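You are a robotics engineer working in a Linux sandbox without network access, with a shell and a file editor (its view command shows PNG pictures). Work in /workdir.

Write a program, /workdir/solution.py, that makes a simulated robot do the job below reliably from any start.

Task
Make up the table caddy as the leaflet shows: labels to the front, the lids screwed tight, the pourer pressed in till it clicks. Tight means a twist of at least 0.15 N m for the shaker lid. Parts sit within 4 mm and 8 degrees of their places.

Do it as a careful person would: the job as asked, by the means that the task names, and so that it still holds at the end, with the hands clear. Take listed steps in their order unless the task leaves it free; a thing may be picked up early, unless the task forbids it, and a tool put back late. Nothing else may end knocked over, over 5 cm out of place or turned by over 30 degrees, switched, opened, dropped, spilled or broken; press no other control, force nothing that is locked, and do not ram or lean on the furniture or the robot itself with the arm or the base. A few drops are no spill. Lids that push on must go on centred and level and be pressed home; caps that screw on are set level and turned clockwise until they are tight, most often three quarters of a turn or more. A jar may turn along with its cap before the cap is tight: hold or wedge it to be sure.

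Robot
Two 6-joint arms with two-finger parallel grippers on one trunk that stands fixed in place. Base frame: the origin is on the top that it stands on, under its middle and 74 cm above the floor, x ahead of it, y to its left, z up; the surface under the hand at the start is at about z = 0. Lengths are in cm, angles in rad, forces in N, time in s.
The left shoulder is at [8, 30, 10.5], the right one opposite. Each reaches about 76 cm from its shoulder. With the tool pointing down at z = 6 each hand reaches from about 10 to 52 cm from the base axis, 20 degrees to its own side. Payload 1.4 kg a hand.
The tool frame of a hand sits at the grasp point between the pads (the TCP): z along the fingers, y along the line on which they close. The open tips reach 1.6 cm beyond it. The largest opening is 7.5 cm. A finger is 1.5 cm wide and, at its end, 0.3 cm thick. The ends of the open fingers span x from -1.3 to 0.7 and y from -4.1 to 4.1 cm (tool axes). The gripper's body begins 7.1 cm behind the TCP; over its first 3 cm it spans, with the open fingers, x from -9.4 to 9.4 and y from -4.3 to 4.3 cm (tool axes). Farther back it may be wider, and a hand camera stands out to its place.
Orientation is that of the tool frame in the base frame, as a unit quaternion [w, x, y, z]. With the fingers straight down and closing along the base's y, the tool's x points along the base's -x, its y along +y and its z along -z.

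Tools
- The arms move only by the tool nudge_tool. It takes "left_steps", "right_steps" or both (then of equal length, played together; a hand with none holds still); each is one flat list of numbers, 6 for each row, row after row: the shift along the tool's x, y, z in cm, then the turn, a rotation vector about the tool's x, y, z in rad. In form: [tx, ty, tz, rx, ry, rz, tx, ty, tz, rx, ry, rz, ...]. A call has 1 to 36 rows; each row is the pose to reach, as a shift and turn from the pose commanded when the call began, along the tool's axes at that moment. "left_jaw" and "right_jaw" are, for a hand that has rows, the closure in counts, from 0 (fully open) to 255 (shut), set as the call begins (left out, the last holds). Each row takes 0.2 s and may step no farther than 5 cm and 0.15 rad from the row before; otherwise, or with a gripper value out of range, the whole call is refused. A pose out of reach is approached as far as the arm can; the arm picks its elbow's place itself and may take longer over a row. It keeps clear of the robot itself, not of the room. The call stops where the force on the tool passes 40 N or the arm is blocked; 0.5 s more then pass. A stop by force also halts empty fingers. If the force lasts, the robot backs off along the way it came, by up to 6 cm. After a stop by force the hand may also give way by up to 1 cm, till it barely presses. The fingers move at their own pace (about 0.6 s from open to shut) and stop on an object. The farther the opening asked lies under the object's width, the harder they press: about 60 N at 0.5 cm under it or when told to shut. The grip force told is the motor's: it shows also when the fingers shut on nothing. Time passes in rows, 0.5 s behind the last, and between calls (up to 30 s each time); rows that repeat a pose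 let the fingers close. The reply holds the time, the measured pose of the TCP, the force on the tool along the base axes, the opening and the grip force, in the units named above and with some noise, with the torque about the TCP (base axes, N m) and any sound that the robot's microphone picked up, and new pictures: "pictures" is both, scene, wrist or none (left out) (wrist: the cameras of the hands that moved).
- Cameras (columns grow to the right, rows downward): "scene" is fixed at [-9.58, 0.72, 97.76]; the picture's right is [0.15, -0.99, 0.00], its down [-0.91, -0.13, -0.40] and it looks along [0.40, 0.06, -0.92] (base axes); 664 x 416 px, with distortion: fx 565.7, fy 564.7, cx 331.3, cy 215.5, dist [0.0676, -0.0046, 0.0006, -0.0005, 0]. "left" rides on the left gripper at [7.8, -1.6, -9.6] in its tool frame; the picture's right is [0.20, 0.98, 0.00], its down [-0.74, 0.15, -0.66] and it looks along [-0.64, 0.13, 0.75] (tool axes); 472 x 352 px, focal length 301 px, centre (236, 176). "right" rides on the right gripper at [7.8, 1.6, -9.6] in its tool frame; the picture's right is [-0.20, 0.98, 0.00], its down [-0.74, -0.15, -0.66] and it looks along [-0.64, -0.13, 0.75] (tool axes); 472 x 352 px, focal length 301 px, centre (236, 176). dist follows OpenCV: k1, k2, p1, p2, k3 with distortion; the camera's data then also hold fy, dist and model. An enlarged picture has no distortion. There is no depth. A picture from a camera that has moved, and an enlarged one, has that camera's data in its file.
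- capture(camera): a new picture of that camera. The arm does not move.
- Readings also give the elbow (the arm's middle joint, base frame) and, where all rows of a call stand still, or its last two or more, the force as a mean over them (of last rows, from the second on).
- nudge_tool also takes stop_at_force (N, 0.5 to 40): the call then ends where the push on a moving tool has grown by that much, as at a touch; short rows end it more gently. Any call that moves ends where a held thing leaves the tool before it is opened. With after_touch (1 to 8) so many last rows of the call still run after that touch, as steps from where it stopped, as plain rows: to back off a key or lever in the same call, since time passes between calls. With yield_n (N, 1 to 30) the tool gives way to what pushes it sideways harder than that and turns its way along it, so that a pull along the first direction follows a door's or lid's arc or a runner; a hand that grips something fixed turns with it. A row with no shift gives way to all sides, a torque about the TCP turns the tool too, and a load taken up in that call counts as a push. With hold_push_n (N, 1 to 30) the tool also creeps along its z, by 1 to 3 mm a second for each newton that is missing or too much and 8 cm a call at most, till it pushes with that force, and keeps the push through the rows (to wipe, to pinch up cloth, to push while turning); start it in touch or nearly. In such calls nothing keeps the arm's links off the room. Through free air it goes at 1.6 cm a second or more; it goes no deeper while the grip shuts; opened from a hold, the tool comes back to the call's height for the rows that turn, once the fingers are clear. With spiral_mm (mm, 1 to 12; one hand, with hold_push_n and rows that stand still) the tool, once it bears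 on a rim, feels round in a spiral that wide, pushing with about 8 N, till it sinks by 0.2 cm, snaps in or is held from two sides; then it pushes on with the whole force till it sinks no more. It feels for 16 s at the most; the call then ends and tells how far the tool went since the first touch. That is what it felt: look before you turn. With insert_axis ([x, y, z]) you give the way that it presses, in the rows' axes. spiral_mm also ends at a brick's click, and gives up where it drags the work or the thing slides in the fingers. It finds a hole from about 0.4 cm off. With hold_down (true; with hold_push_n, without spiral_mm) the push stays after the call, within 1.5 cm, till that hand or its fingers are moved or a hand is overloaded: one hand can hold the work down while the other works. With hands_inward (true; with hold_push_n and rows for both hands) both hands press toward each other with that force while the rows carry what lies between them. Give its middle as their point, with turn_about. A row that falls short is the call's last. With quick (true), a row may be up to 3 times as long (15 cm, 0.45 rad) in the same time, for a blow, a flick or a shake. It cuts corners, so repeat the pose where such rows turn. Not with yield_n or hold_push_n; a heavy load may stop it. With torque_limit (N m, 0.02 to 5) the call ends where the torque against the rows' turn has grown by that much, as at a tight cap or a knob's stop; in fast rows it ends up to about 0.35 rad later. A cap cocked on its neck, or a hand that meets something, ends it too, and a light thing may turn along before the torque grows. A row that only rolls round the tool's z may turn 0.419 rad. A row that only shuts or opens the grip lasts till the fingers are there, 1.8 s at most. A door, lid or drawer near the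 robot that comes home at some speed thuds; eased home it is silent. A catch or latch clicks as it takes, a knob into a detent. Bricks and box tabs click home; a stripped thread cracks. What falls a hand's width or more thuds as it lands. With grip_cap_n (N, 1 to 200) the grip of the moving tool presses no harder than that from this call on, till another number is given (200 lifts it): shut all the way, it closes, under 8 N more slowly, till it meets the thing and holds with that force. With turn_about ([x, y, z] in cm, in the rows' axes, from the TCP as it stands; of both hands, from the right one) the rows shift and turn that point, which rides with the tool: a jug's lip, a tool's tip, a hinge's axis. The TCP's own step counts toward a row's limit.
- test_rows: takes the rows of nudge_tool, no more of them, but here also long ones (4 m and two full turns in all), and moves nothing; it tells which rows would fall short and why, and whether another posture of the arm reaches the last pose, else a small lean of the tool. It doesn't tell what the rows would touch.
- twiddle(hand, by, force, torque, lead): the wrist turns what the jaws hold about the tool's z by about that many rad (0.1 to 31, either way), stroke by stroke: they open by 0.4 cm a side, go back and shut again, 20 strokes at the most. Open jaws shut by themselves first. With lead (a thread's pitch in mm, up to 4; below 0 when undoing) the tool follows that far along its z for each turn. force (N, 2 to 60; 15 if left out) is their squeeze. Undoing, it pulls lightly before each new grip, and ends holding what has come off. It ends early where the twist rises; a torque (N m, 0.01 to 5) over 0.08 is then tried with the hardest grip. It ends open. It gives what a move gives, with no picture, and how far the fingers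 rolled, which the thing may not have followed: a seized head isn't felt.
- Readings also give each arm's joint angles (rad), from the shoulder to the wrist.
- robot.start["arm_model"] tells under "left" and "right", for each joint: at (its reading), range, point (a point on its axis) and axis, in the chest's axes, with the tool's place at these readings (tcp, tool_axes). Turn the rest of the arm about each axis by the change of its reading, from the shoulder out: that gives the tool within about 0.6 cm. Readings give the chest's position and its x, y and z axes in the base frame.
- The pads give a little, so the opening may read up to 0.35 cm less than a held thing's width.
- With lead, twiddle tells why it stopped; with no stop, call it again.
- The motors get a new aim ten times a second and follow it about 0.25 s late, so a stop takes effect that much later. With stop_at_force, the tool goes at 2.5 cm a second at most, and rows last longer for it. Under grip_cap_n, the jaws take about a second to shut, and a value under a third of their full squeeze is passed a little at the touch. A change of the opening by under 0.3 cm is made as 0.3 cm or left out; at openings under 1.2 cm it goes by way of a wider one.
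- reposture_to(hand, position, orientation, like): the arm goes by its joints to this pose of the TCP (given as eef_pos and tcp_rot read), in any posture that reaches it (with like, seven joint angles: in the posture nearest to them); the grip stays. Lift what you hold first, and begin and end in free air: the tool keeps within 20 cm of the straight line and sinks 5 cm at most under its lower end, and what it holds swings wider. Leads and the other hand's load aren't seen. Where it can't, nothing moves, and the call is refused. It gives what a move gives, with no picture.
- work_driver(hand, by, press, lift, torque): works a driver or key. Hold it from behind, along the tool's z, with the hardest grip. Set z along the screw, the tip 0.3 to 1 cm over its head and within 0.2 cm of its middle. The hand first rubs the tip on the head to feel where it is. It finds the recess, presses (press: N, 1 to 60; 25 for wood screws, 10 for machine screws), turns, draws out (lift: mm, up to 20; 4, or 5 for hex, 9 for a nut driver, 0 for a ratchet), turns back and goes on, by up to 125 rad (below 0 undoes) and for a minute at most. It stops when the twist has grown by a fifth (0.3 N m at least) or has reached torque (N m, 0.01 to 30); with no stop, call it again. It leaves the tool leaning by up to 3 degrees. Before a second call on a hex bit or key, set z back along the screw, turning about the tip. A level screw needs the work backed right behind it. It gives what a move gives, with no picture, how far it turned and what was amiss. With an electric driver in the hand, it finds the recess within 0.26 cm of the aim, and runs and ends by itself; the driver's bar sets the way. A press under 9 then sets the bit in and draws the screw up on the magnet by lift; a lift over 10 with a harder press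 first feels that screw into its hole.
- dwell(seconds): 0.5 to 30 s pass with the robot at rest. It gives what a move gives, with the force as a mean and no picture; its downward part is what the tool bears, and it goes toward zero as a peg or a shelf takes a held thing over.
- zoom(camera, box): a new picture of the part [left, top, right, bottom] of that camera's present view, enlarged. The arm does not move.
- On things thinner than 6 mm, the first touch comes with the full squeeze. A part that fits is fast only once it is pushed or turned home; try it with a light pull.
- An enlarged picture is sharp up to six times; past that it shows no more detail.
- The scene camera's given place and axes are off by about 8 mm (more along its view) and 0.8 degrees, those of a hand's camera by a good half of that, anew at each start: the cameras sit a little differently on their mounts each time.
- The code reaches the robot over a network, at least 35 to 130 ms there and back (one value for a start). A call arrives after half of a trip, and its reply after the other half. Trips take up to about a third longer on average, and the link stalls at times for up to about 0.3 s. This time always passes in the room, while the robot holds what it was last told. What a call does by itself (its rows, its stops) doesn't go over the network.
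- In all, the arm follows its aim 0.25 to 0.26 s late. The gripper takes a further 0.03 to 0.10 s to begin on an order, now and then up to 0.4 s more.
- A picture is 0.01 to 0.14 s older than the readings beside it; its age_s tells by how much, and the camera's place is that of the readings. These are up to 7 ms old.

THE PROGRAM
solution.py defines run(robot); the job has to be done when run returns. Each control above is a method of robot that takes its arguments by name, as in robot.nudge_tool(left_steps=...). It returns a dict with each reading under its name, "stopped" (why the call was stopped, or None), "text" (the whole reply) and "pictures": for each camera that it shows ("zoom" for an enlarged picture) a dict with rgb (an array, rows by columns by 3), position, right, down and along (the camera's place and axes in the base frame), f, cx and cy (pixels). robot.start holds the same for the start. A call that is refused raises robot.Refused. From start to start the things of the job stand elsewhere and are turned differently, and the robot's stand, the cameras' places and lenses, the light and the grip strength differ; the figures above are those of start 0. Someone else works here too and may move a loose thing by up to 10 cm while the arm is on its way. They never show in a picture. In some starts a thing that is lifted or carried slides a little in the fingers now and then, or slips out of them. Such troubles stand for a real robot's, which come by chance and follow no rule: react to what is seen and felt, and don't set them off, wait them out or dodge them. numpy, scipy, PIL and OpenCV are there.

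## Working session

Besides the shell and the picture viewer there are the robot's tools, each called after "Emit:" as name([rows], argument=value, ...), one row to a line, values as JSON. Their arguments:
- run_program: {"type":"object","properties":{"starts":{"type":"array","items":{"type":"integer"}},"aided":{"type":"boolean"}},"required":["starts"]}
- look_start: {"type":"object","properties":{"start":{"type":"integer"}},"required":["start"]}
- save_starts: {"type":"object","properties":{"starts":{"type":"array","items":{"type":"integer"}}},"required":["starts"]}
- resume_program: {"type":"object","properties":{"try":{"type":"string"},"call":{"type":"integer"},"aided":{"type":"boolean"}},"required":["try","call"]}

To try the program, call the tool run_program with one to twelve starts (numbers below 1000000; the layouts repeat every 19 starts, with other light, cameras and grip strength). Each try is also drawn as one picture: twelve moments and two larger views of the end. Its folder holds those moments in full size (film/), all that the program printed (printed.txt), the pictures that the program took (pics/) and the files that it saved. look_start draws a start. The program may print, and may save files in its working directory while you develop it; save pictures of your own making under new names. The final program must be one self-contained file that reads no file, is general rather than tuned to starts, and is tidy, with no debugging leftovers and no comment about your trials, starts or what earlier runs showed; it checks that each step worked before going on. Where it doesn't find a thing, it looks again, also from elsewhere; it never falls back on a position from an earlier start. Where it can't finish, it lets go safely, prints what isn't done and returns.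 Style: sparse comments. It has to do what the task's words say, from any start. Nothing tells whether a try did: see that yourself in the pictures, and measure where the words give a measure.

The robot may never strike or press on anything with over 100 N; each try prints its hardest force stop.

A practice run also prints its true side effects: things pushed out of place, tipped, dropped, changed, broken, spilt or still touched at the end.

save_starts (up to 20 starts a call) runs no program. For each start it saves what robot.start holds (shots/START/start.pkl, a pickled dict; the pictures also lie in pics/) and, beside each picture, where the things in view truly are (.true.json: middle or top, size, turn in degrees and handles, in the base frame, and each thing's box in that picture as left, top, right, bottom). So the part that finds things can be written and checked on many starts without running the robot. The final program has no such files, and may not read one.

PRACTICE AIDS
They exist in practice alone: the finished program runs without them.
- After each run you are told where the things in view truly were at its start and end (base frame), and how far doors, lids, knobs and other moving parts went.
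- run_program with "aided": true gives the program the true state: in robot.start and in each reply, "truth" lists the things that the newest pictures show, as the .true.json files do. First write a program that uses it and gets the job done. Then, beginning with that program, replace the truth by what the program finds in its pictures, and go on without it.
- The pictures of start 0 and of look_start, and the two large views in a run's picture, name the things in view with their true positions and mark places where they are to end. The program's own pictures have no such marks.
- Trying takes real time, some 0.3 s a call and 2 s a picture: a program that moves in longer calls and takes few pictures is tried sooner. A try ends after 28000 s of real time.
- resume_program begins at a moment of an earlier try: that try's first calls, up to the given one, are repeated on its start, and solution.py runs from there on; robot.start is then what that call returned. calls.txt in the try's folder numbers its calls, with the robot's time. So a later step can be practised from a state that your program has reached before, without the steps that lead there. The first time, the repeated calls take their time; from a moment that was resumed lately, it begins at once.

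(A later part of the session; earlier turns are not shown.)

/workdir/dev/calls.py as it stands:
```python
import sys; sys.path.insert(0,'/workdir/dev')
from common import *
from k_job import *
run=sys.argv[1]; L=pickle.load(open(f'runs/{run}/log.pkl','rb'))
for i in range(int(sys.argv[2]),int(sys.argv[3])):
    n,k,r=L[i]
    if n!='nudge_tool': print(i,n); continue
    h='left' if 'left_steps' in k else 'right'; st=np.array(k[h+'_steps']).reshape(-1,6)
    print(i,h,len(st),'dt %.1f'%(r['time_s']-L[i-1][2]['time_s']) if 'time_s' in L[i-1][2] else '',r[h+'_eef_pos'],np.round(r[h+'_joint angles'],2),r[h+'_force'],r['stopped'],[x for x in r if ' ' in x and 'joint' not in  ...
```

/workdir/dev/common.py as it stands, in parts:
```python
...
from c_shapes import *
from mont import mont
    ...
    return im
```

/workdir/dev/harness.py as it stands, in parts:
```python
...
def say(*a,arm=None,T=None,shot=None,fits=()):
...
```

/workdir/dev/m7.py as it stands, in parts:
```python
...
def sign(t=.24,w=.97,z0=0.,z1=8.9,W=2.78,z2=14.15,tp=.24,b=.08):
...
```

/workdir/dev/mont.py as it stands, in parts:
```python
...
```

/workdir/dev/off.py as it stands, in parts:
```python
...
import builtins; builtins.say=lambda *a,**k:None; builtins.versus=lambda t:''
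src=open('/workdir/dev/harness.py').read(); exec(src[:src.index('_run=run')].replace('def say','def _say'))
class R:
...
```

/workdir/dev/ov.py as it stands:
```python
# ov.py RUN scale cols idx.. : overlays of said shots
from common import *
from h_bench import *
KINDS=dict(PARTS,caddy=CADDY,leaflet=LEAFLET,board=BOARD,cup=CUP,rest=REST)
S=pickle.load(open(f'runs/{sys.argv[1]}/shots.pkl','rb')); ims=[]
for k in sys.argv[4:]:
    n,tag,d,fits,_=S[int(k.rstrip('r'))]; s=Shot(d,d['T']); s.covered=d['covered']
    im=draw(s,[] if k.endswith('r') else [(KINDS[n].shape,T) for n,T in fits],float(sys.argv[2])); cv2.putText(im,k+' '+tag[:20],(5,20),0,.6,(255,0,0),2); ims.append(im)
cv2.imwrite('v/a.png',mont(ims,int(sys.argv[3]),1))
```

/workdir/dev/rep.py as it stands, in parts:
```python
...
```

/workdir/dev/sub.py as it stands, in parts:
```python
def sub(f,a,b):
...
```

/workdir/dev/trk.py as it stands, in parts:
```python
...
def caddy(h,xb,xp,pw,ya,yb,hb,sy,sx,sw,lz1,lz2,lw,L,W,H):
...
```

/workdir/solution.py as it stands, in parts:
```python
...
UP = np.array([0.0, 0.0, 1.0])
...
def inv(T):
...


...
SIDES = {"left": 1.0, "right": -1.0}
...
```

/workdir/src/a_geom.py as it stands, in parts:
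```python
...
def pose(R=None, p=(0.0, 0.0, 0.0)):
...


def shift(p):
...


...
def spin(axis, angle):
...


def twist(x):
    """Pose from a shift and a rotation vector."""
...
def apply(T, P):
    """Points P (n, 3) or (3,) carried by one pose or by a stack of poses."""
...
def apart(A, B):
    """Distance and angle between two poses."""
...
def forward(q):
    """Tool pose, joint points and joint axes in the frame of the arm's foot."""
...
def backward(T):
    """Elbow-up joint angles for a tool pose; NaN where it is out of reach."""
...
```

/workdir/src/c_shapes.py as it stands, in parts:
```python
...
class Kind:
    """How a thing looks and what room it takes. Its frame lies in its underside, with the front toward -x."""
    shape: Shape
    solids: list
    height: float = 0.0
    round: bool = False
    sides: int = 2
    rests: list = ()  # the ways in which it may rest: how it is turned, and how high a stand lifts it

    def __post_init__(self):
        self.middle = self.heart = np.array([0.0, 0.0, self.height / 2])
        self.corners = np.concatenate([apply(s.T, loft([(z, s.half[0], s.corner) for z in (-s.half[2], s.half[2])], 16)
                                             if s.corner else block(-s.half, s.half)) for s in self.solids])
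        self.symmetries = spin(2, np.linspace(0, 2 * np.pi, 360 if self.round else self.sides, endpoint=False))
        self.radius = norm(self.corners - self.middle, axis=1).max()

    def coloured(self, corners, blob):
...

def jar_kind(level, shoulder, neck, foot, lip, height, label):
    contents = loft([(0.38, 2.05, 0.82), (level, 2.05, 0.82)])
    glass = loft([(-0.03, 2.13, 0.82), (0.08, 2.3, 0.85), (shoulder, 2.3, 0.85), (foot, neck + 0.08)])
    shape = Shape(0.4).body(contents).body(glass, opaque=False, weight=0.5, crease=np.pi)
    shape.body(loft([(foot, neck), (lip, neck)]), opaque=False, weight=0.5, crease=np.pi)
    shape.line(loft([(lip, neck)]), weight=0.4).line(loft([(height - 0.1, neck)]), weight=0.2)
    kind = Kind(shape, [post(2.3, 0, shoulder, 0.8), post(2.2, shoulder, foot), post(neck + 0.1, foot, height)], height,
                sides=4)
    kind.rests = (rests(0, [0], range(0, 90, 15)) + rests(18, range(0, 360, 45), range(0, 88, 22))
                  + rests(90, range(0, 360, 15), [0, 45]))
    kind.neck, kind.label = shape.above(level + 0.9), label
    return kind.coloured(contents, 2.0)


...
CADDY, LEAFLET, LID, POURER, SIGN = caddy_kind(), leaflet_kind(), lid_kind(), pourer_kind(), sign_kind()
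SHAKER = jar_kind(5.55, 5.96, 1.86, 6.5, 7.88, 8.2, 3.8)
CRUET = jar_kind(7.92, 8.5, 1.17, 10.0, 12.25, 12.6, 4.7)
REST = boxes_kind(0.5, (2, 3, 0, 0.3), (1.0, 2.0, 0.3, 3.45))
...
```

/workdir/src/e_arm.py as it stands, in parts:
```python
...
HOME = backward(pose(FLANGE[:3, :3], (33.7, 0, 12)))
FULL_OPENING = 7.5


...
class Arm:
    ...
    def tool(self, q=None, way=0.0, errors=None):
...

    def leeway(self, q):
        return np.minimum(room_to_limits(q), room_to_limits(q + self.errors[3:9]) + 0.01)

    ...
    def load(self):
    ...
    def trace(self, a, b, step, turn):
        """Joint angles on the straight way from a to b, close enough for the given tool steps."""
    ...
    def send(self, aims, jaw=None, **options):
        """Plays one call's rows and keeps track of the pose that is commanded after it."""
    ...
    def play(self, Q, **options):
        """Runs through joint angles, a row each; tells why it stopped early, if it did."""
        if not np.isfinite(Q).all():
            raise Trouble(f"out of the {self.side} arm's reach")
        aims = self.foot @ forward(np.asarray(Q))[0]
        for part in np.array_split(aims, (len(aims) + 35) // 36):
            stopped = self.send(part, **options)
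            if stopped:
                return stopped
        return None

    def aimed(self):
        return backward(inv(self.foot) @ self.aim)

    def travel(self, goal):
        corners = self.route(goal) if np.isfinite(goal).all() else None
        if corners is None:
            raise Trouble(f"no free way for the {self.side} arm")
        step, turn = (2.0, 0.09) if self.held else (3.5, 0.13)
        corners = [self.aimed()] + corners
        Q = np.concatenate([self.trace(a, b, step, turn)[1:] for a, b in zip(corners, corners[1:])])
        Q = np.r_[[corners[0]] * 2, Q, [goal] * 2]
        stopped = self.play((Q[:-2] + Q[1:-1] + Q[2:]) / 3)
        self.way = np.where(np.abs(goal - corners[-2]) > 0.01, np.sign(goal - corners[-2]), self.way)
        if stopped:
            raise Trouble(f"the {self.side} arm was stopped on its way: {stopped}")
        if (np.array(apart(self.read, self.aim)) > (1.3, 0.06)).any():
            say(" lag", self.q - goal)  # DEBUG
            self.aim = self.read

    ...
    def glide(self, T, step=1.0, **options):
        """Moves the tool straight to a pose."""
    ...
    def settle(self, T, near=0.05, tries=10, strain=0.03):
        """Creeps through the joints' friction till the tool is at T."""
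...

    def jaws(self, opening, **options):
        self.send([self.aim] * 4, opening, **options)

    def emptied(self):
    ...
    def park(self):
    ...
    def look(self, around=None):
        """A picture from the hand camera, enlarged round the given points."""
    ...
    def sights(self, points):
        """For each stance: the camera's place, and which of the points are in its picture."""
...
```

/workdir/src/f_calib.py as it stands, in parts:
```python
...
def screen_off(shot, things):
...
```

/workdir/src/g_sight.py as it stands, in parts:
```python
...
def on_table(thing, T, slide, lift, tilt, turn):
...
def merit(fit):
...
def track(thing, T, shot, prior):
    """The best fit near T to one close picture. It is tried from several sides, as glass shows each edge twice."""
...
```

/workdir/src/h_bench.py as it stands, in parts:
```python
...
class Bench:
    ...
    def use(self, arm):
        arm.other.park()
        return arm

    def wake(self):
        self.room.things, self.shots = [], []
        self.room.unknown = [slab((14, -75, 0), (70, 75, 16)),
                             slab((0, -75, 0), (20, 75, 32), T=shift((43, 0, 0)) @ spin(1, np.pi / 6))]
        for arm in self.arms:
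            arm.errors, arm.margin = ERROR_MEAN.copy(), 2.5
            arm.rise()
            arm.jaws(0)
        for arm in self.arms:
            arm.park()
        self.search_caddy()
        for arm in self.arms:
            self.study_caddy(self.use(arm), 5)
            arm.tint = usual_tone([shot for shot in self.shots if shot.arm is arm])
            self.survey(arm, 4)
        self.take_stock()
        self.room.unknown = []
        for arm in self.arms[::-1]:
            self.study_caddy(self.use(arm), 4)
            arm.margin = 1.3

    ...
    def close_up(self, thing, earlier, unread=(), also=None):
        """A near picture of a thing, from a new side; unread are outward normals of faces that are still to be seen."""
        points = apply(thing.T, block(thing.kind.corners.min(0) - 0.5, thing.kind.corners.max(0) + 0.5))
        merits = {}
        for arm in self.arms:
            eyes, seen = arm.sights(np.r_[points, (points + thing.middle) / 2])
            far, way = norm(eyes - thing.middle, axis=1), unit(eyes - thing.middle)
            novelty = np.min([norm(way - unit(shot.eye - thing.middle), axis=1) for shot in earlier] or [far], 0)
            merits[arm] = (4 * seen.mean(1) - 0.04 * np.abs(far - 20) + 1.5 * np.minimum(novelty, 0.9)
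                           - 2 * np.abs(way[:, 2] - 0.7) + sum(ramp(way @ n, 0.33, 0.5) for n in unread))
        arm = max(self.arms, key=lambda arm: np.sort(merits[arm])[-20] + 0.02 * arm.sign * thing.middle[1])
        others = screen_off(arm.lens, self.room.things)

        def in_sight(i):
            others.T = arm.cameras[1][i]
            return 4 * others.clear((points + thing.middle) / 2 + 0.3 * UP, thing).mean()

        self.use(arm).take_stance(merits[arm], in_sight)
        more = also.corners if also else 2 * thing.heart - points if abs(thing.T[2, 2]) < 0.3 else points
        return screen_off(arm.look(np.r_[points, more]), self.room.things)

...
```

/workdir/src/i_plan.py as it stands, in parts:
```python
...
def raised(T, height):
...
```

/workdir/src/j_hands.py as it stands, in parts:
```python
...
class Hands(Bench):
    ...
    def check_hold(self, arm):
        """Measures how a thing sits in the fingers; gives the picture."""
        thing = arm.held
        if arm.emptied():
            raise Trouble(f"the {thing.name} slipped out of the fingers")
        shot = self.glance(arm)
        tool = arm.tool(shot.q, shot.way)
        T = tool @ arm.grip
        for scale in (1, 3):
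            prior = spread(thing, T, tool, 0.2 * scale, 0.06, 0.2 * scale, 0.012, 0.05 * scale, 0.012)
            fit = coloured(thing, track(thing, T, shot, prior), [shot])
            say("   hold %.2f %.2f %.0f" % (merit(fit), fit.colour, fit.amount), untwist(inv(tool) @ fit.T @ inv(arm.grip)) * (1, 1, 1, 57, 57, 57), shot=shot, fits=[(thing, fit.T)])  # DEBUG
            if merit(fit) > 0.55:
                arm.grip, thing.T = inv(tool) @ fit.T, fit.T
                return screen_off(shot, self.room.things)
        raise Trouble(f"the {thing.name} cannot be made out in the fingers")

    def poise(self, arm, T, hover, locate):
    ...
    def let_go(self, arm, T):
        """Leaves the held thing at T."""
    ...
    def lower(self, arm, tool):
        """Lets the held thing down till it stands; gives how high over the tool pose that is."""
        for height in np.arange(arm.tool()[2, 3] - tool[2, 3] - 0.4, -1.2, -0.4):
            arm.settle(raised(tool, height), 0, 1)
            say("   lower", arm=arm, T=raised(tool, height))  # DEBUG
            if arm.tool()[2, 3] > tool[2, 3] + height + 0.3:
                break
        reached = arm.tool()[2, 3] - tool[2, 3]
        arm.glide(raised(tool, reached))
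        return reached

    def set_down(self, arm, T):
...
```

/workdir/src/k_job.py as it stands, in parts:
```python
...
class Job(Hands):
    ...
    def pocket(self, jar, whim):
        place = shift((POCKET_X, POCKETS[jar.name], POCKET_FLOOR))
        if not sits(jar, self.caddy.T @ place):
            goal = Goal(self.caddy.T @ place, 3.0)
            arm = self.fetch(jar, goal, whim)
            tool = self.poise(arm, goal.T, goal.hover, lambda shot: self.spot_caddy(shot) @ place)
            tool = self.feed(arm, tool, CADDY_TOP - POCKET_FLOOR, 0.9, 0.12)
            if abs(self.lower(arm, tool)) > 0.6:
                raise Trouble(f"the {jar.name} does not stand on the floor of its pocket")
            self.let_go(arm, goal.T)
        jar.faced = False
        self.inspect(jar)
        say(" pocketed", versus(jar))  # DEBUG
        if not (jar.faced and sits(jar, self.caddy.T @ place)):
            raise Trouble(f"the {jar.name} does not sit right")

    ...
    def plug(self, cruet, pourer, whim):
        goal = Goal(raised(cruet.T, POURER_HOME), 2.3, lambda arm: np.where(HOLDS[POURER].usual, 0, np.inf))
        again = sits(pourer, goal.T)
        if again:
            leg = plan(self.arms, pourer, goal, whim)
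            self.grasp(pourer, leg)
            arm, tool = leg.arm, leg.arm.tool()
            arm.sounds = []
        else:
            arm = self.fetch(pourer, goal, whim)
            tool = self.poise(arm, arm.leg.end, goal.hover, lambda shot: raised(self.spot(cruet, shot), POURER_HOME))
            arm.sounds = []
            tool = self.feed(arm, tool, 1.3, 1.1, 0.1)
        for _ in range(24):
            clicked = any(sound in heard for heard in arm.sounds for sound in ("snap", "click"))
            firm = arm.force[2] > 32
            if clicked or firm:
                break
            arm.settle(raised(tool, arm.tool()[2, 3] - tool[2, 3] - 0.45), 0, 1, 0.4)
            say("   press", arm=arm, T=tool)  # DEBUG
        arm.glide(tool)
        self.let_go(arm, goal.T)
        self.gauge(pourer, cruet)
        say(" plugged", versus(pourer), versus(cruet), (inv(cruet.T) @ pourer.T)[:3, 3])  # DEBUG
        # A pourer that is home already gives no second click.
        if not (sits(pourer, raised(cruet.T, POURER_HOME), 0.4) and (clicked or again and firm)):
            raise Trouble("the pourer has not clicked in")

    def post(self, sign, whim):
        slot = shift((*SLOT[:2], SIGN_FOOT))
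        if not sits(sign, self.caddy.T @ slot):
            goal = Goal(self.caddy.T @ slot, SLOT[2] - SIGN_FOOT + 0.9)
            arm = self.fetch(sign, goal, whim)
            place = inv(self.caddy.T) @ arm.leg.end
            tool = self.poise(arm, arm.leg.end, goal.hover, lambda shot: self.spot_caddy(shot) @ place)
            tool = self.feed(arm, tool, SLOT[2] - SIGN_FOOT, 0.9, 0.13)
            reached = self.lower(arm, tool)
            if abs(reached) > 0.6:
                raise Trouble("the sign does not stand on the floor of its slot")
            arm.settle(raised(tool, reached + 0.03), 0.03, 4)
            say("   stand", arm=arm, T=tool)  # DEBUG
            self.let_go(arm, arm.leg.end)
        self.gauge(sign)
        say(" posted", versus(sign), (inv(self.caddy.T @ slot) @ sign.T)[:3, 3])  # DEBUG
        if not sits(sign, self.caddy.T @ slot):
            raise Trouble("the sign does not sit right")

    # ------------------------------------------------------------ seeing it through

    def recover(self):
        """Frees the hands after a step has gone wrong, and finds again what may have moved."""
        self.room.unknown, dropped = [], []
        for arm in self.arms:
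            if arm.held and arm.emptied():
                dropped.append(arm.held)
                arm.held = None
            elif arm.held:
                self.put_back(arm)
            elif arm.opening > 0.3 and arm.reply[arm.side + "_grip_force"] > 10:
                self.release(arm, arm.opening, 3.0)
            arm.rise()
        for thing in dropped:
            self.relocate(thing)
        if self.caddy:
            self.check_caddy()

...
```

```bash
cd /workdir && export OMP_NUM_THREADS=1; python dev/rep.py 023 | cut -c1-420; for r in 20 22 26; do grep -A40 "leg sign" runs/023_start$r/lines.txt | grep -v "feed\|snap" | cut -c1-150 | tail -14; done; cat > dev/tr.py <<'EOF'
# tr.py RUN name from to : truth of a thing over calls
import pickle,sys
L=pickle.load(open(f'/workdir/runs/{sys.argv[1]}/log.pkl','rb')); last=None
for i,(n,k,r) in enumerate(L):
    if int(sys.argv[3])<=i<=int(sys.argv[4]):
        t=[(t['centre'],t['yaw'],t['tilt']) for t in r.get('truth') or [] if 'size' in t and sys.argv[2] in t['name']]
        if t and t!=last: print(i,t); last=t
EOF
python dev/tr.py 023_start20 "number sign" 680 720;python dev/tr.py 023_start20 "table caddy" 0 720
```

```text
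== 023_start20
77 cheese l-15 w4.6 c1.1 | 138 chilli l-15 w4.6 c1.1 | 184 oregano r0 w4.6 c5.4 | 232 lid l0 w4.4 c3.4 | 315 lid r-15 w4.4 c6.5 | 396 lid l-15 w4.4 c8.0 | 507 oil r-120 w4.6 c20.0 via | 550 oil l45 w4.6 c10.1 via | 580 oil l-30 w4.6 c1.3 | 633 pourer r-15 w2.5 c2.9 | 673 sign r-30 w5.6 c5.1 | overs 6 seeks 11 measures 40
== 023_start22
77 cheese l0 w4.6 c0.7 | 126 chilli l-15 w4.6 c1.1 | 170 oregano r-15 w4.6 c5.4 | 223 lid l0 w4.4 c3.6 | 298 lid l-15 w4.4 c4.6 | 390 lid l-15 w4.4 c5.1 | 471 oil r-60 w4.6 c11.0 via | 503 oil l-30 w4.6 c4.3 | 549 pourer r-15 w2.5 c3.2 | 602 sign r-45 w5.6 c5.8 | overs 7 seeks 10 measures 39
== 023_start24
74 cheese l0 w4.6 c1.4 | 126 chilli l-15 w4.6 c2.6 | 181 oregano r-30 w4.6 c6.2 | 233 lid l0 w4.4 c3.4 | 312 lid r-15 w4.4 c6.7 | 389 lid l-30 w4.4 c7.1 | 485 oil r-30 w4.6 c1.7 | 534 pourer r60 w0.7 c21.0 via | 
544   check_hold:1750 < lift:1733 < fetch:1873 < plug:1982 < persist:2045
 | 565 pourer r60 w0.7 c21.6 via | 
577   check_hold:1750 < lift:1733 < fetch:1873 < plug:1982 < persist:2045
 | 588 pourer r60 w0.7 c21.5 via | 
600   check_hold:1750 < lift:1733 < fetch:1873 < plug:1982 < persist:2045
 | 611 pourer r60 w0.7 c21.3 via | 
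624   check_hold:1750 < lift:1733 < fetch:1873 < plug:1982 < persist:2045
 | 644 pourer r60 w0.7 c22.0 via | 
658   check_hold:1750 < lift:1733 < fetch:1873 < plug:1982 < persist:2045
 | 681 pourer r60 w0.7 c22.2 via | 
693   check_hold:1750 < lift:1733 < fetch:1873 < plug:1982 < persist:2045
 | overs 4 seeks 10 measures 41
== 023_start26
72 cheese l0 w4.6 c2.5 | 122 chilli l-15 w4.6 c3.3 | 167 oregano r-15 w4.6 c2.6 | 207 lid l0 w4.4 c3.6 | 278 lid l-15 w4.4 c5.8 | 353 lid r-15 w4.4 c5.0 | 426 oil r-120 w4.6 c19.9 via | 457 oil l-60 w4.6 c10.9 via | 
471  lag [ 0.    0.01 -0.    0.06  0.02 -0.02]
484  lag [ 0.03  0.01  0.08 -0.06 -0.07 -0.01]
 | 489 oil r0 w4.6 c2.0 | 536 pourer r-15 w2.5 c3.0 | 583 sign r-30 w5.6 c5.1 | overs 6 seeks 9 measures 32
689    over F [-0.3, 1.2, -0.7] Mz 0.01 op 5.5 err [ 0.03  0.02 -0.  ] 0.2
693    lower F [-2.3, -2.2, -1.4] Mz 0.04 op 5.5 err [-0.02  0.04  0.11] 0.2
694    lower F [3.1, 2.8, 1.1] Mz -0.01 op 5.5 err [-0.04  0.   -0.24] 0.2
695    lower F [0.8, 0.6, 1.1] Mz 0.02 op 5.5 err [-0.06  0.01  0.12] 0.1
696    lower F [2.6, 3.1, 1.9] Mz -0.02 op 5.5 err [0.01 0.   0.01] 0.1
697    lower F [2.1, 1.8, 1.1] Mz 0.01 op 5.5 err [-0.06 -0.02 -0.21] 0.1
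698    lower F [-1.7, -2.3, -2.2] Mz -0.02 op 5.5 err [-0.05 -0.05  0.1 ] 0.1
699    lower F [-0.1, 0.6, 0.0] Mz -0.01 op 5.5 err [-0.06 -0.04  0.25] 0.1
700    lower F [0.6, 0.6, 3.6] Mz -0.01 op 5.5 err [-0.03 -0.05  0.2 ] 0.1
701    lower F [-1.0, 2.5, 7.2] Mz -0.01 op 5.5 err [-0.04 -0.05  0.56] 0.1
706    stand F [0.1, 0.6, 1.9] Mz -0.02 op 5.5 err [-0.02 -0.02 -0.23] 0.1
710    gauge 0.73 #109 sign d[ 0.28 -0.23 -0.13] t2/3 y-0 faced
712    gauge 0.87 #110 sign d[ 0.06  0.01 -0.15] t2/3 y-0 faced
712  posted sign d[ 0.06  0.01 -0.15] t2/3 y-0 faced [ 0.03 -0.03 -0.12]
631    over F [1.3, 3.2, 1.2] Mz -0.02 op 5.5 err [ 0.01 -0.01  0.  ] 0.1
635    lower F [0.9, 1.4, 0.2] Mz 0.01 op 5.49 err [-0.07 -0.06 -0.19] 0.1
636    lower F [0.2, 1.3, -0.4] Mz -0.05 op 5.49 err [-0.08 -0.04  0.06] 0.2
637    lower F [0.6, 1.1, 0.2] Mz 0.0 op 5.49 err [-0.05 -0.04  0.17] 0.1
638    lower F [-1.0, 1.0, -0.2] Mz 0.0 op 5.49 err [-0.05 -0.02 -0.06] 0.2
639    lower F [-0.5, 0.2, 0.6] Mz -0.01 op 5.49 err [-0.    0.01 -0.14] 0.3
640    lower F [0.5, 2.1, 0.6] Mz -0.01 op 5.49 err [-0.03 -0.02 -0.13] 0.3
641    lower F [0.4, 1.6, 0.2] Mz 0.01 op 5.49 err [-0.03 -0.02  0.12] 0.3
642    lower F [-0.9, -0.4, 3.1] Mz -0.03 op 5.49 err [-0.02 -0.09  0.1 ] 0.3
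643    lower F [-2.0, 0.7, 4.2] Mz -0.12 op 5.49 err [-0.01 -0.06  0.46] 0.3
648    stand F [-0.5, 0.4, 2.4] Mz 0.01 op 5.49 err [-0.05 -0.05 -0.4 ] 0.3
653    gauge 0.96 #104 sign d[-0.16 -0.05 -0.2 ] t2/3 y0 faced
655    gauge 1.01 #105 sign d[-0.07 -0.04 -0.21] t2/3 y-0 faced
655  posted sign d[-0.07 -0.04 -0.21] t2/3 y-0 faced [-0.06  0.04 -0.18]
608    over F [-1.8, -1.1, -0.5] Mz 0.03 op 5.49 err [ 0.01  0.02 -0.02] 0.2
612    lower F [3.0, 2.9, 0.9] Mz 0.0 op 5.49 err [ 0.   -0.03  0.06] 0.3
613    lower F [0.7, 0.2, -0.4] Mz -0.03 op 5.49 err [-0.07  0.    0.2 ] 0.3
614    lower F [-0.1, -0.3, -0.6] Mz -0.03 op 5.49 err [-0.02  0.   -0.07] 0.2
615    lower F [-3.6, -2.6, -1.6] Mz -0.02 op 5.49 err [-0.02 -0.02 -0.16] 0.4
616    lower F [-2.2, -1.2, -1.3] Mz 0.02 op 5.49 err [-0.01  0.03  0.  ] 0.2
617    lower F [1.1, 1.2, -0.1] Mz 0.01 op 5.49 err [ 0.01 -0.01 -0.12] 0.3
618    lower F [1.4, 1.5, 0.4] Mz -0.02 op 5.49 err [ 0.03  0.   -0.08] 0.2
619    lower F [1.0, 1.0, 1.5] Mz -0.02 op 5.49 err [-0.1  -0.13  0.29] 0.7
620    lower F [-2.3, -2.2, 1.7] Mz -0.04 op 5.49 err [-0.02 -0.05  0.64] 0.4
625    stand F [-1.2, -0.5, 0.2] Mz 0.01 op 5.49 err [-0.04 -0.03 -0.23] 0.2
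629    gauge 0.67 #96 sign d[ 0.21 -0.13 -0.09] t2/3 y-0 faced
631    gauge 0.89 #97 sign d[ 0.11  0.04 -0.13] t2/3 y0 faced
631  posted sign d[ 0.11  0.04 -0.13] t2/3 y0 faced [-0.04 -0.   -0.1 ]
680 [([36.0, -29.7, 8.4], -90.0, 0)]
681 [([36.0, -29.7, 8.4], -90.0, 1)]
682 [([35.9, -29.7, 12.2], -90.0, 1)]
684 [([41.4, -2.1, 12.7], -90.0, 2)]
686 [([41.4, -2.1, 12.3], -90.0, 2)]
687 [([41.2, -1.9, 11.9], -90.0, 1)]
688 [([41.2, -1.9, 12.0], -90.0, 1)]
689 [([41.3, -1.9, 12.2], -90.0, 2)]
690 [([41.3, -1.9, 11.9], -90.0, 2)]
691 [([41.2, -1.9, 11.4], -90.0, 2)]
692 [([41.2, -1.9, 11.0], -89.0, 2)]
693 [([41.3, -1.9, 10.8], -90.0, 2)]
694 [([41.2, -1.9, 10.0], -90.0, 1)]
695 [([41.3, -2.0, 10.0], -90.0, 1)]
696 [([41.3, -2.0, 9.4], -90.0, 1)]
697 [([41.3, -2.0, 8.8], -90.0, 1)]
699 [([41.3, -2.0, 8.5], -90.0, 1)]
700 [([41.3, -2.0, 8.1], -90.0, 1)]
701 [([41.3, -2.0, 8.1], -90.0, 2)]
703 [([41.3, -2.0, 8.1], -90.0, 1)]
704 [([41.4, -2.0, 8.1], -90.0, 1)]
705 [([41.3, -2.0, 8.1], -90.0, 1)]
707 [([41.1, -2.0, 8.1], -90.0, 3)]
0 [([37.7, -2.0, 2.5], -90.0, 0)]
```

```bash
cd /workdir && export OMP_NUM_THREADS=1; awk '$1>=528 && $1<=578' runs/023_start24/lines.txt | grep -v "lower\|snap" | cut -c1-170; python dev/tr.py 023_start24 "pourer" 528 580; python dev/ov.py 023_start24 1 3 $(awk '$1>=530 && $1<=545' runs/023_start24/lines.txt | grep -o '#[0-9]*' | tr -d '#' | tr '\n' ' ')
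```

```text
528    measure oil 1 0.77 0.65 144 0.72 #71 oil d[0.01 0.06 0.  ] t0/0 y1
528    marks [0.88  nan  nan  nan]
530    measure oil 2 0.80 0.65 270 0.75 #72 oil d[0.03 0.14 0.  ] t0/0 y0 faced
530  pocketed oil d[0.03 0.14 0.  ] t0/0 y0 faced
532    measure pourer 1 0.79 0.72 132 0.60 #73 pourer d[0.09 0.13 0.03] t90/90 y0
534    measure pourer 2 0.85 0.70 257 0.73 #74 pourer d[0.1  0.09 0.03] t90/90 y0
534  leg pourer d[0.1  0.09 0.03] t90/90 y0 right tilt 60 w0.7 cost 21.0 [22.4   0.85  1.23]
537    pregrasp 0.84 0.61 116 [-0.02 -0.02 -0.27] #75 pourer d[ 0.06  0.06 -0.23] t90/90 y0
542    shut F [0.3, 0.1, -0.7] Mz -0.02 op 0.55 err [ 0.03  0.   -0.05] 0.2
544    hold 0.45 0.09 19 [-0.08  0.04 -0.05 -0.03 -0.71 -0.03] #76 pourer d[ 0.12  0.05 -0.28] t90/91 y0
544    hold 0.44 0.09 21 [-0.1   0.03  0.08 -0.   -2.02  0.  ] #77 pourer d[ 0.21 -0.01 -0.34] t92/91 y0
544   check_hold:1750 < lift:1733 < fetch:1873 < plug:1982 < persist:2045
561   caddy at 0.84 293 [-0.13  0.06 -0.4 ] #78 caddy d[-0.07  0.14 -0.63] t0/0 y0
563    measure pourer 1 0.83 0.74 132 0.66 #79 pourer d[-0.04  0.    0.03] t90/90 y0
565    measure pourer 2 0.84 0.70 254 0.69 #80 pourer d[-0.05 -0.07  0.03] t90/90 y0
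565  leg pourer d[-0.05 -0.07  0.03] t90/90 y0 right tilt 60 w0.7 cost 21.6 [22.4  -0.09  1.23]
568    pregrasp 0.82 0.56 116 [ 0.15  0.14 -0.27] #81 pourer d[ 0.08  0.03 -0.23] t90/90 y0
575    shut F [-0.6, -0.5, -0.1] Mz 0.02 op 0.57 err [-0.04 -0.02 -0.06] 0.2
577    hold 0.48 0.05 21 [-0.06  0.05 -0.01 -0.02 -1.11 -0.02] #82 pourer d[ 0.19  0.04 -0.29] t91/90 y0
577    hold 0.48 0.05 22 [-0.12  0.04  0.09 -0.04 -1.48 -0.06] #83 BAD pourer d[ 0.28 -0.03 -0.34] t91/90 y0
577   check_hold:1750 < lift:1733 < fetch:1873 < plug:1982 < persist:2045
528 [([29.5, -31.0, 2.0], 57.0, 90)]
542 [([29.6, -30.9, 2.0], 61.0, 91)]
543 [([29.5, -31.0, 6.0], 60.0, 91)]
545 [([29.6, -31.0, 5.8], 62.0, 91)]
546 [([29.5, -31.0, 5.1], 62.0, 91)]
547 [([29.5, -31.0, 4.8], 61.0, 91)]
548 [([29.6, -30.9, 4.4], 61.0, 91)]
549 [([29.5, -31.0, 3.9], 61.0, 91)]
550 [([29.5, -31.0, 3.5], 61.0, 91)]
551 [([29.5, -30.9, 3.2], 61.0, 91)]
552 [([29.5, -30.9, 2.7], 61.0, 91)]
553 [([29.7, -31.0, 2.3], 62.0, 91)]
554 [([29.6, -31.0, 2.0], 61.0, 91)]
555 [([29.6, -31.0, 2.0], 63.0, 92)]
556 [([29.6, -31.0, 2.0], 64.0, 92)]
557 [([29.7, -31.0, 2.0], 56.0, 90)]
576 [([29.7, -31.0, 5.9], 55.0, 90)]
578 [([29.9, -30.9, 5.8], 57.0, 90)]
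580 [([30.2, -31.2, 2.0], -132.0, 90)]
```

View /workdir/v/a.png

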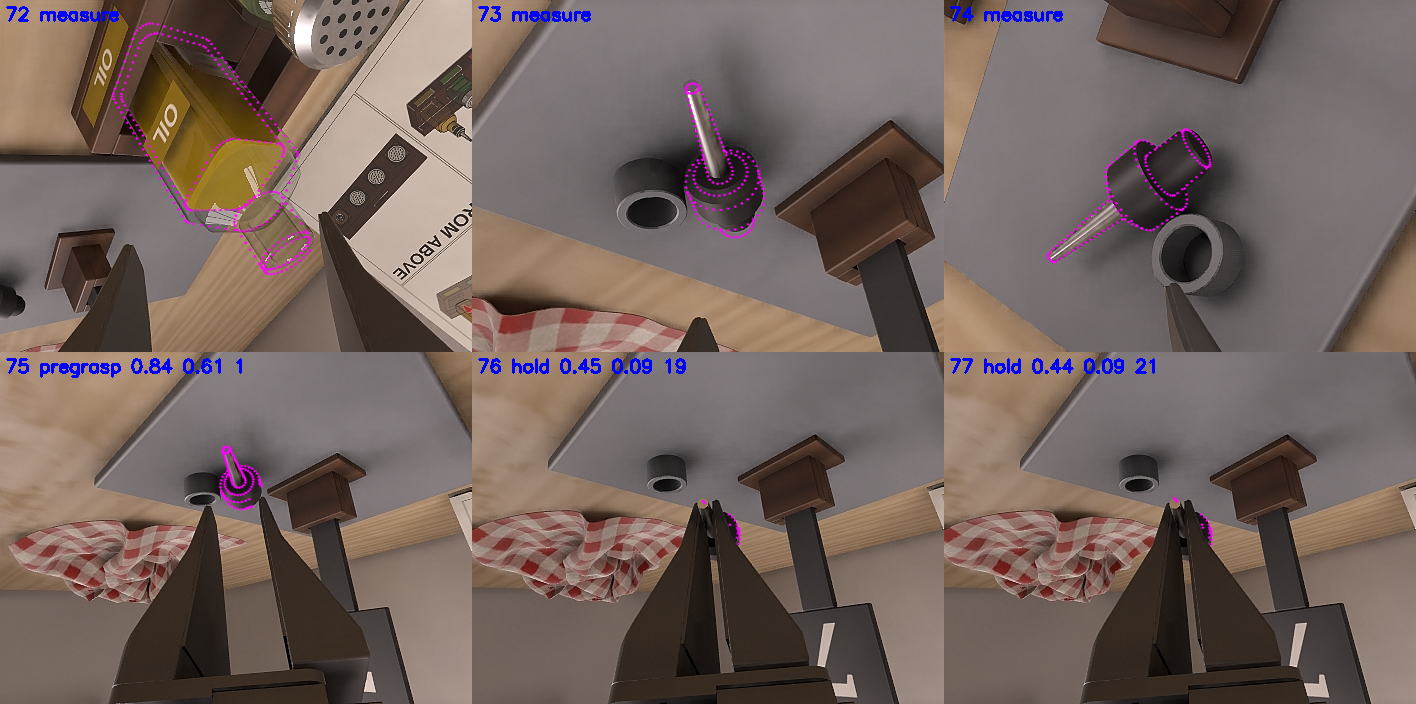

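```bash
cd /workdir && export OMP_NUM_THREADS=1; awk '$1>=457 && $1<=490' runs/023_start26/lines.txt | grep -v "snap" | cut -c1-170; python dev/calls.py 023_start26 466 487 | cut -c1-130; python dev/tr.py 023_start26 "cruet" 457 490
```

```text
457    measure oil 2 0.76 0.67 330 0.47 #65 oil d[ 0.08  0.24 -0.02] t90/90 y0 faced
457  leg oil d[ 0.08  0.24 -0.02] t90/90 y0 faced left tilt -60 w4.6 cost 10.9 [24.   -6.98  0.  ]
460    pregrasp 0.75 0.75 122 [ 0.   -0.02 -0.23] #66 oil d[ 0.09  0.21 -0.22] t90/90 y0 faced
467    shut F [-0.9, 0.9, -0.7] Mz 0.0 op 4.58 err [0.03 0.01 0.04] 0.3
469    hold 0.73 0.75 82 [ 0.07 -0.   -0.12  0.07 -0.31 -0.21] #67 oil d[ 0.17  0.21 -0.02] t88/88 y0 faced
471  lag [ 0.    0.01 -0.    0.06  0.02 -0.02]
472    hold 0.69 0.31 82 [ 0.01 -0.01 -0.02  0.04 -0.45  0.09] #68 oil d[ 0.2  -0.12  0.3 ] t3/4 y-0 faced
472    poise F [0.7, -0.1, -1.8] Mz 0.02 op 4.58 err [-0.09  0.97 -0.95] 2.9
477    hold 0.74 0.43 82 [ 0.01  0.01 -0.01 -0.05 -0.12 -0.14] #69 BAD oil d[ 0.34 -0.02  0.23] t0/2 y0 faced
477    poise F [2.8, -2.1, -3.1] Mz -0.01 op 4.58 err [-0.03 -0.12  0.07] 0.5
479    lower F [-2.2, 1.9, -1.8] Mz -0.02 op 4.58 err [-0.07 -0.04 -0.03] 0.4
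480    lower F [-0.4, 1.0, -1.8] Mz 0.0 op 4.58 err [ 0.14 -0.19  0.34] 0.5
484  lag [ 0.03  0.01  0.08 -0.06 -0.07 -0.01]
486    measure oil 1 0.79 0.62 162 0.87 #70 BAD oil d[-0.03 -0.01  0.  ] t0/0 y-90 faced
489    measure oil 2 0.77 0.66 327 0.56 #71 oil d[0.09 0.03 0.  ] t0/0 y0 faced
489  leg oil d[0.09 0.03 0.  ] t0/0 y0 faced right tilt 0 w4.6 cost 2.0 final
466 left 2 dt 1.0 [24.31, 9.36, 3.2] [ 0.4  -0.04  0.    2.45  0.62  1.06  1.79] [0.1, -0.3, 0.2] None []
467 left 4 dt 1.6 [24.35, 9.39, 3.2] [ 0.4  -0.04  0.    2.45  0.62  1.06  1.79] [-0.9, 0.9, -0.7] None ['left_mean force', 'right
468 left 7 dt 2.1 [24.04, 9.94, 6.47] [ 0.39 -0.11  0.    2.35  0.84  1.08  1.77] [0.6, 0.3, -3.6] None []
469 capture
470 left 20  [22.1, 5.44, 9.7] [0.64 0.01 0.   2.05 0.84 1.01 0.38] [-1.8, 1.4, -3.7] None []
471 left 20 dt 4.7 [23.7, -5.75, 9.47] [ 0.85  0.11  0.    2.05  0.33  0.73 -0.76] [0.7, -0.1, -1.8] None []
472 capture
473 left 3  [23.78, -6.51, 10.11] [ 0.85  0.11  0.    2.06  0.28  0.71 -0.75] [0.4, 0.8, -3.2] None []
474 left 2 dt 1.0 [23.55, -6.79, 10.35] [ 0.86  0.11  0.    2.05  0.28  0.71 -0.75] [1.4, -1.3, -2.4] None []
475 left 2 dt 1.0 [23.78, -6.74, 10.46] [ 0.86  0.11  0.    2.05  0.29  0.71 -0.75] [-0.7, -0.2, -2.8] None []
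476 left 2 dt 1.3 [23.86, -6.77, 10.52] [ 0.86  0.11  0.    2.05  0.27  0.71 -0.74] [2.8, -2.1, -3.1] None []
477 capture
478 left 5  [23.69, -6.65, 9.14] [ 0.86  0.12  0.    2.09  0.23  0.71 -0.75] [0.2, -0.6, -2.0] None []
479 left 2 dt 1.0 [23.86, -6.71, 8.71] [ 0.86  0.14  0.    2.09  0.22  0.71 -0.75] [-2.2, 1.9, -1.8] None []
480 left 2 dt 1.0 [24.07, -6.86, 8.68] [ 0.85  0.14  0.    2.09  0.21  0.71 -0.75] [-0.4, 1.0, -1.8] None []
481 left 2 dt 1.0 [23.9, -6.93, 8.72] [ 0.86  0.14  0.    2.09  0.2   0.71 -0.75] [1.0, -1.2, -1.2] None []
482 left 4 dt 1.6 [23.75, -7.04, 9.2] [ 0.86  0.13  0.    2.09  0.19  0.69 -0.75] [0.3, 0.5, -0.3] None ['left_mean force', 'right
483 left 8 dt 2.3 [25.12, -3.71, 11.46] [ 0.75  0.06  0.    2.07  0.38  0.62 -0.89] [0.8, -1.5, -0.3] None []
484 left 25 dt 5.6 [19.44, 46.21, 27.36] [-0.93 -0.54  0.    1.7   1.26  1.5  -0.02] [0.8, -1.5, -2.9] None []
485 right 15 dt 4.0 [22.34, -19.44, 13.14] [ 0.04 -0.13  0.    2.08  1.31  0.97  0.11] [-1.9, 0.7, -1.0] None []
486 zoom
457 [([24.0, 7.9, 2.3], 78.0, 90)]
467 [([24.0, 7.9, 2.3], -136.0, 90)]
468 [([23.6, 8.4, 5.5], -54.0, 88)]
470 [([20.9, 5.3, 8.1], 119.0, 64)]
471 [([23.7, -5.9, 7.1], 71.0, 4)]
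473 [([23.7, -6.8, 7.8], 70.0, 2)]
474 [([23.5, -7.1, 8.0], 70.0, 2)]
475 [([23.6, -7.1, 8.1], 70.0, 2)]
476 [([23.8, -7.1, 8.2], 70.0, 2)]
478 [([23.6, -7.0, 6.8], 70.0, 2)]
479 [([23.8, -7.0, 6.4], 70.0, 2)]
480 [([24.0, -7.2, 6.4], 70.0, 2)]
481 [([23.9, -7.2, 6.4], 70.0, 2)]
482 [([24.0, -7.1, 6.3], 70.0, 0)]
```

```bash
cd /workdir && export OMP_NUM_THREADS=1; cat > dev/kp.py <<'EOF'
from common import *
from k_job import *
rows=[]
for run in sys.argv[1:]:
    L=pickle.load(open(f'runs/{run}/log.pkl','rb'))
    def rd(r,h): return pose(Rotation.from_quat(np.roll(r[h+'_tcp_rot'],-1)).as_matrix(),r[h+'_eef_pos'])
    aim={h:rd(L[0][2],h) for h in SIDES}; ok={h:True for h in SIDES}; X=[]
    for i,(n,k,r) in enumerate(L):
        if n!='nudge_tool': continue
        h='left' if 'left_steps' in k else 'right'; st=np.array(k[h+'_steps']).reshape(-1,6); aim[h]=aim[h]@twist(st[-1])
        if r['stopped']: ok[h]=False
        if not ok[h]: continue
        foot=shift((6,30*SIDES[h],0)); q=backward(inv(foot)@rd(r,h)); qa=backward(inv(foot)@aim[h]); T,p,ax=forward(q)
        F,M=np.array(r[h+'_force']),np.array(r[h+'_wrist_torque'])
        tau=(ax*(np.cross((T[:3,3]-p)/100,F)+M)).sum(1); unit_=(ax*np.cross((T[:3,3]-p)/100,-UP)).sum(1)
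        X.append(np.r_[q-qa,tau,unit_,r[h+'_opening'],len(st),F[2],r[h+'_grip_force']])
    X=np.array(X); print(run,len(X),'kp',np.array([X[:,6+j]@X[:,j]/(X[:,j]@X[:,j]) for j in range(6)]),'corr',np.array([np.corrcoef(X[:,j],X[:,6+j])[0,1] for j in range(6)]))
    free=(X[:,19]>8)&(X[:,18]<.2); print('   free mean mrad',X[free,:6].mean(0)*1e3,'sd',X[free,:6].std(0)*1e3)
    ld=(X[:,19]>8)&(abs(X[:,18]-4.57)<.1); print('   load mrad/Nm(1N)',np.array([X[ld,12+j]@X[ld,j]/(X[ld,12+j]@X[ld,12+j]+1e-9) for j in range(6)])*1e3,'Fz',X[ld,20].mean(),ld.sum())
EOF
python dev/kp.py 023_start20 023_start22 023_start24 023_start26 022_start21; grep -h "poise" runs/023_start2[026]/lines.txt | grep "op 4.5[6-9]" | cut -c1-100 | awk '{print $1,$4,$5,$6,$11,$12,$13,$14,$15,$16}' | head -50
```

```text
023_start20 283 kp [ 8.35 23.35 45.14 -7.9   1.32  2.88] corr [ 0.14  0.32  0.49 -0.15  0.07  0.21]
   free mean mrad [ 0.34  0.9  -1.31  1.17 -0.44 -0.76] sd [7.54 4.93 6.28 6.13 7.25 6.73]
   load mrad/Nm(1N) [   0.      6.81   20.57  108.17  -19.53 7128.14] Fz -1.5 3
023_start22 334 kp [ 5.5  52.21 38.61  2.68  4.28  0.79] corr [0.13 0.73 0.57 0.12 0.27 0.11]
   free mean mrad [ 1.07  0.73 -1.22  0.97 -1.48  0.61] sd [4.33 5.61 5.54 4.48 6.31 5.01]
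   load mrad/Nm(1N) [  0.    12.71   7.95 100.74 176.42 424.27] Fz -1.35 4
023_start24 285 kp [ 4.94 23.24 36.82 -3.59  3.1   4.1 ] corr [ 0.08  0.31  0.46 -0.08  0.16  0.34]
   free mean mrad [-0.11 -0.18 -0.53  0.19  0.65  0.6 ] sd [5.4  5.57 6.44 5.9  5.05 6.94]
   load mrad/Nm(1N) [    0.      17.86    16.43    97.68   333.14 -1398.62] Fz -1.3199999999999998 5
023_start26 252 kp [ 5.05 19.25 35.22 -5.1   3.45  3.28] corr [ 0.08  0.25  0.48 -0.11  0.15  0.29]
   free mean mrad [ 0.01  0.13 -1.72  2.32  0.46  1.21] sd [4.88 5.78 7.36 7.4  5.68 7.19]
   load mrad/Nm(1N) [  0.    11.03  16.3  375.31 196.96 462.39] Fz -1.7249999999999999 4
022_start21 429 kp [ 2.48 58.82 49.86  2.5   0.97  1.21] corr [0.03 0.82 0.64 0.07 0.05 0.09]
   free mean mrad [-0.53  0.36 -0.32  0.7   0.37 -0.27] sd [6.13 4.87 6.77 5.84 6.3  6.91]
   load mrad/Nm(1N) [    0.      26.92    12.86   274.28   265.57 -3283.22] Fz -1.35 4
198 [3.3, 0.5, -0.9] err [ 0.22 -0.24 -0.22] 0.1
203 [3.0, 1.4, -0.4] err [-0.05 -0.02 -0.17] 0.3 
524 [0.8, 0.3, -1.8] err [-0.1 -0.91 -0.66] 3.5 
529 [1.2, -0.1, -4.3] err [-0.08 -0.04 0.06] 0.3 
565 [1.1, -0.4, -4.3] err [-0.29 0.41 -0.88] 4.3 
570 [-2.2, -0.7, -3.2] err [ 0.08 0.17 -0.22] 1.2
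593 [-2.9, 4.7, -3.9] err [-0.78 0.39 -0.62] 2.4 
598 [0.5, -0.9, -3.1] err [-0.16 0.13 -0.74] 1.4 
603 [0.8, -2.5, -2.3] err [ 0.07 0.13 -0.18] 0.4
93 [-0.2, 0.9, -1.4] err [ 0.03 0.03 -0.34] 0.4
98 [1.2, 0.0, -1.5] err [ 0.01 -0.05 0.07] 0.2
140 [1.8, 0.7, -0.8] err [-0.12 0.21 -0.28] 2.2 
143 [-0.2, 1.7, -2.1] err [ 0.04 0.05 -0.03] 0.2
186 [1.2, 0.7, -0.5] err [ 0.19 -0.35 -0.24] 2.6
191 [-1.6, -3.2, -2.4] err [-0.09 0.02 -0.23] 0.3 
518 [0.3, -0.7, 0.1] err [-0.89 0.34 -0.55] 2.7 
523 [0.1, -1.1, -1.6] err [ 0.13 -0.08 0.01] 0.2
85 [-0.9, 0.6, -2.6] err [ 0.02 0.14 -0.29] 0.8
89 [0.6, -0.8, -1.9] err [-0.03 -0.07 -0.07] 0.2 
135 [1.8, -2.5, 0.0] err [-0.15 0.25 -0.11] 1.4 
140 [0.2, -1.1, -1.4] err [-0.03 0.01 -0.25] 0.3 
181 [-0.7, -1.2, -2.3] err [ 0.01 -0.35 -0.38] 1.3
184 [0.1, 0.1, -3.0] err [-0.07 -0.01 -0.07] 0.2 
442 [0.7, -0.1, -2.3] err [-0.25 -0.75 -0.47] 3.8 
446 [0.8, 0.9, -2.1] err [-0.05 -0.05 0.04] 0.2 
472 [0.7, -0.1, -1.8] err [-0.09 0.97 -0.95] 2.9 
477 [2.8, -2.1, -3.1] err [-0.03 -0.12 0.07] 0.5 
503 [3.4, 1.8, -0.8] err [ 0.1 0.14 -0.46] 0.5
508 [-0.7, -1.5, -2.2] err [-0.01 0.02 -0.01] 0.1 
```

```bash
cd /workdir && export OMP_NUM_THREADS=1; cat > /tmp/e4.py <<'EOF'
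import sys; sys.path.insert(0,'/workdir/dev')
from sub import *
sub('c_shapes.py','''    sides: int = 2
''','''    sides: int = 2
    weight: float = 0.0
''')
sub('c_shapes.py','def jar_kind(level, shoulder, neck, foot, lip, height, label):','def jar_kind(level, shoulder, neck, foot, lip, height, label, weight):')
sub('c_shapes.py','                sides=4)','                sides=4, weight=weight)')
sub('c_shapes.py','7.88, 8.2, 3.8)','7.88, 8.2, 3.8, 1.4)')
sub('c_shapes.py','12.25, 12.6, 4.7)','12.25, 12.6, 4.7, 2.3)')
sub('e_arm.py','FULL_OPENING = 7.5\n','COMPLIANCE = np.array([0.0125, 0.0125, 0.0125, 0.1, 0.1, 0.1])  # rad per N m\nFULL_OPENING = 7.5\n')
sub('e_arm.py','''    def leeway(self, q):''','''    def droop(self, q):
        """How far the load pulls the soft joints from their aims."""
        if not self.held:
            return 0.0
        T, points, axes = forward(q)
        lever = apply(T @ self.grip, self.held.kind.heart)[..., None, :] - points
        return COMPLIANCE * self.held.kind.weight / 100 * (np.cross(lever, -UP) * axes).sum(-1)

    def leeway(self, q):''')
sub('e_arm.py','aims = self.foot @ forward(np.asarray(Q))[0]','aims = self.foot @ forward(Q - self.droop(Q))[0]')
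sub('e_arm.py','''        return backward(inv(self.foot) @ self.aim)
''','''        q = backward(inv(self.foot) @ self.aim)
        return q + self.droop(q)
''')
sub('e_arm.py','if (np.array(apart(self.read, self.aim)) > (1.3, 0.06)).any():','if not self.held and (np.array(apart(self.read, self.aim)) > (1.3, 0.06)).any():')
sub('e_arm.py','''    def jaws(self, opening, **options):
        self.send([self.aim] * 4, opening, **options)
''','''    def relax(self):
        self.play(self.trace(self.aimed(), self.q, 1.0, 0.1))

    def jaws(self, opening):
        self.send([self.aim] * 4, opening)
''')
sub('h_bench.py','''        arm.other.park()
''','''        if not arm.other.held:
            arm.other.park()
''')
sub('h_bench.py','''        for arm in self.arms:
            eyes, seen = arm.sights(np.r_[points''','''        for arm in [arm for arm in self.arms if not arm.held]:
            eyes, seen = arm.sights(np.r_[points''')
sub('h_bench.py','arm = max(self.arms, key=lambda arm: np.sort(merits','arm = max(merits, key=lambda arm: np.sort(merits')
sub('j_hands.py','''            if merit(fit) > 0.55:
                arm.grip, thing.T = inv(tool) @ fit.T, fit.T
                return screen_off(shot, self.room.things)
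''','''            if merit(fit) > 0.55:
                arm.grip, thing.T = inv(tool) @ fit.T, fit.T
            if merit(fit) > 0.55 or fit.amount < 35:
                return screen_off(shot, self.room.things)
''')
sub('j_hands.py','''        arm.held = None
        arm.jaws(min(width''','''        arm.held = None
        arm.relax()
        arm.jaws(min(width''')
sub('j_hands.py','''        reached = arm.tool()[2, 3] - tool[2, 3]
        arm.glide(raised(tool, reached))
        return reached
''','''        return arm.tool()[2, 3] - tool[2, 3]
''')
sub('k_job.py','''        arm.glide(tool)
        self.let_go(arm, goal.T)''','''        self.let_go(arm, goal.T)''')
sub('k_job.py','''            reached = self.lower(arm, tool)
            if abs(reached) > 0.6:''','''            if abs(self.lower(arm, tool)) > 0.6:''')
sub('k_job.py','''            arm.settle(raised(tool, reached + 0.03), 0.03, 4)
            say("   stand", arm=arm, T=tool)  # DEBUG
''','''            self.straighten(arm, sign)
''')
sub('k_job.py','''    # ------------------------------------------------------------ seeing it through
''','''    def straighten(self, arm, sign):
        """Stands the held sign plumb, as the other arm sees it from the side, so that it doesn't tip when let go."""
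        arm.relax()
        try:
            shot = self.close_up(sign, [], [arm.other.sign * self.caddy.T[:3, 1]])
        except Trouble:
            return
        for _ in range(4):
            fit = track(sign, sign.T, shot, on_table(sign, sign.T, 0.3, 0.2, 0.025, 0.01))
            lean = fit.T[:3, 2] @ self.caddy.T[:3, 0]
            say("   lean %.1f %.2f" % (57.3 * lean, fit.support), arm=arm, shot=shot, fits=[(sign, fit.T)])  # DEBUG
            if abs(lean) < 0.005 or fit.support < 0.5:
                break
            foot = pose(self.caddy.T[:3, :3], sign.T[:3, 3])
            arm.settle(foot @ spin(1, -lean) @ inv(foot) @ arm.tool(), 0.03, 4)
            shot = screen_off(arm.other.look(sign.corners), self.room.things)
        arm.other.park()

    # ------------------------------------------------------------ seeing it through
''')
EOF
python /tmp/e4.py && python dev/build.py dev/loud0.py dev/harness.py && python -c "import solution"
```

```text
(no output)
```

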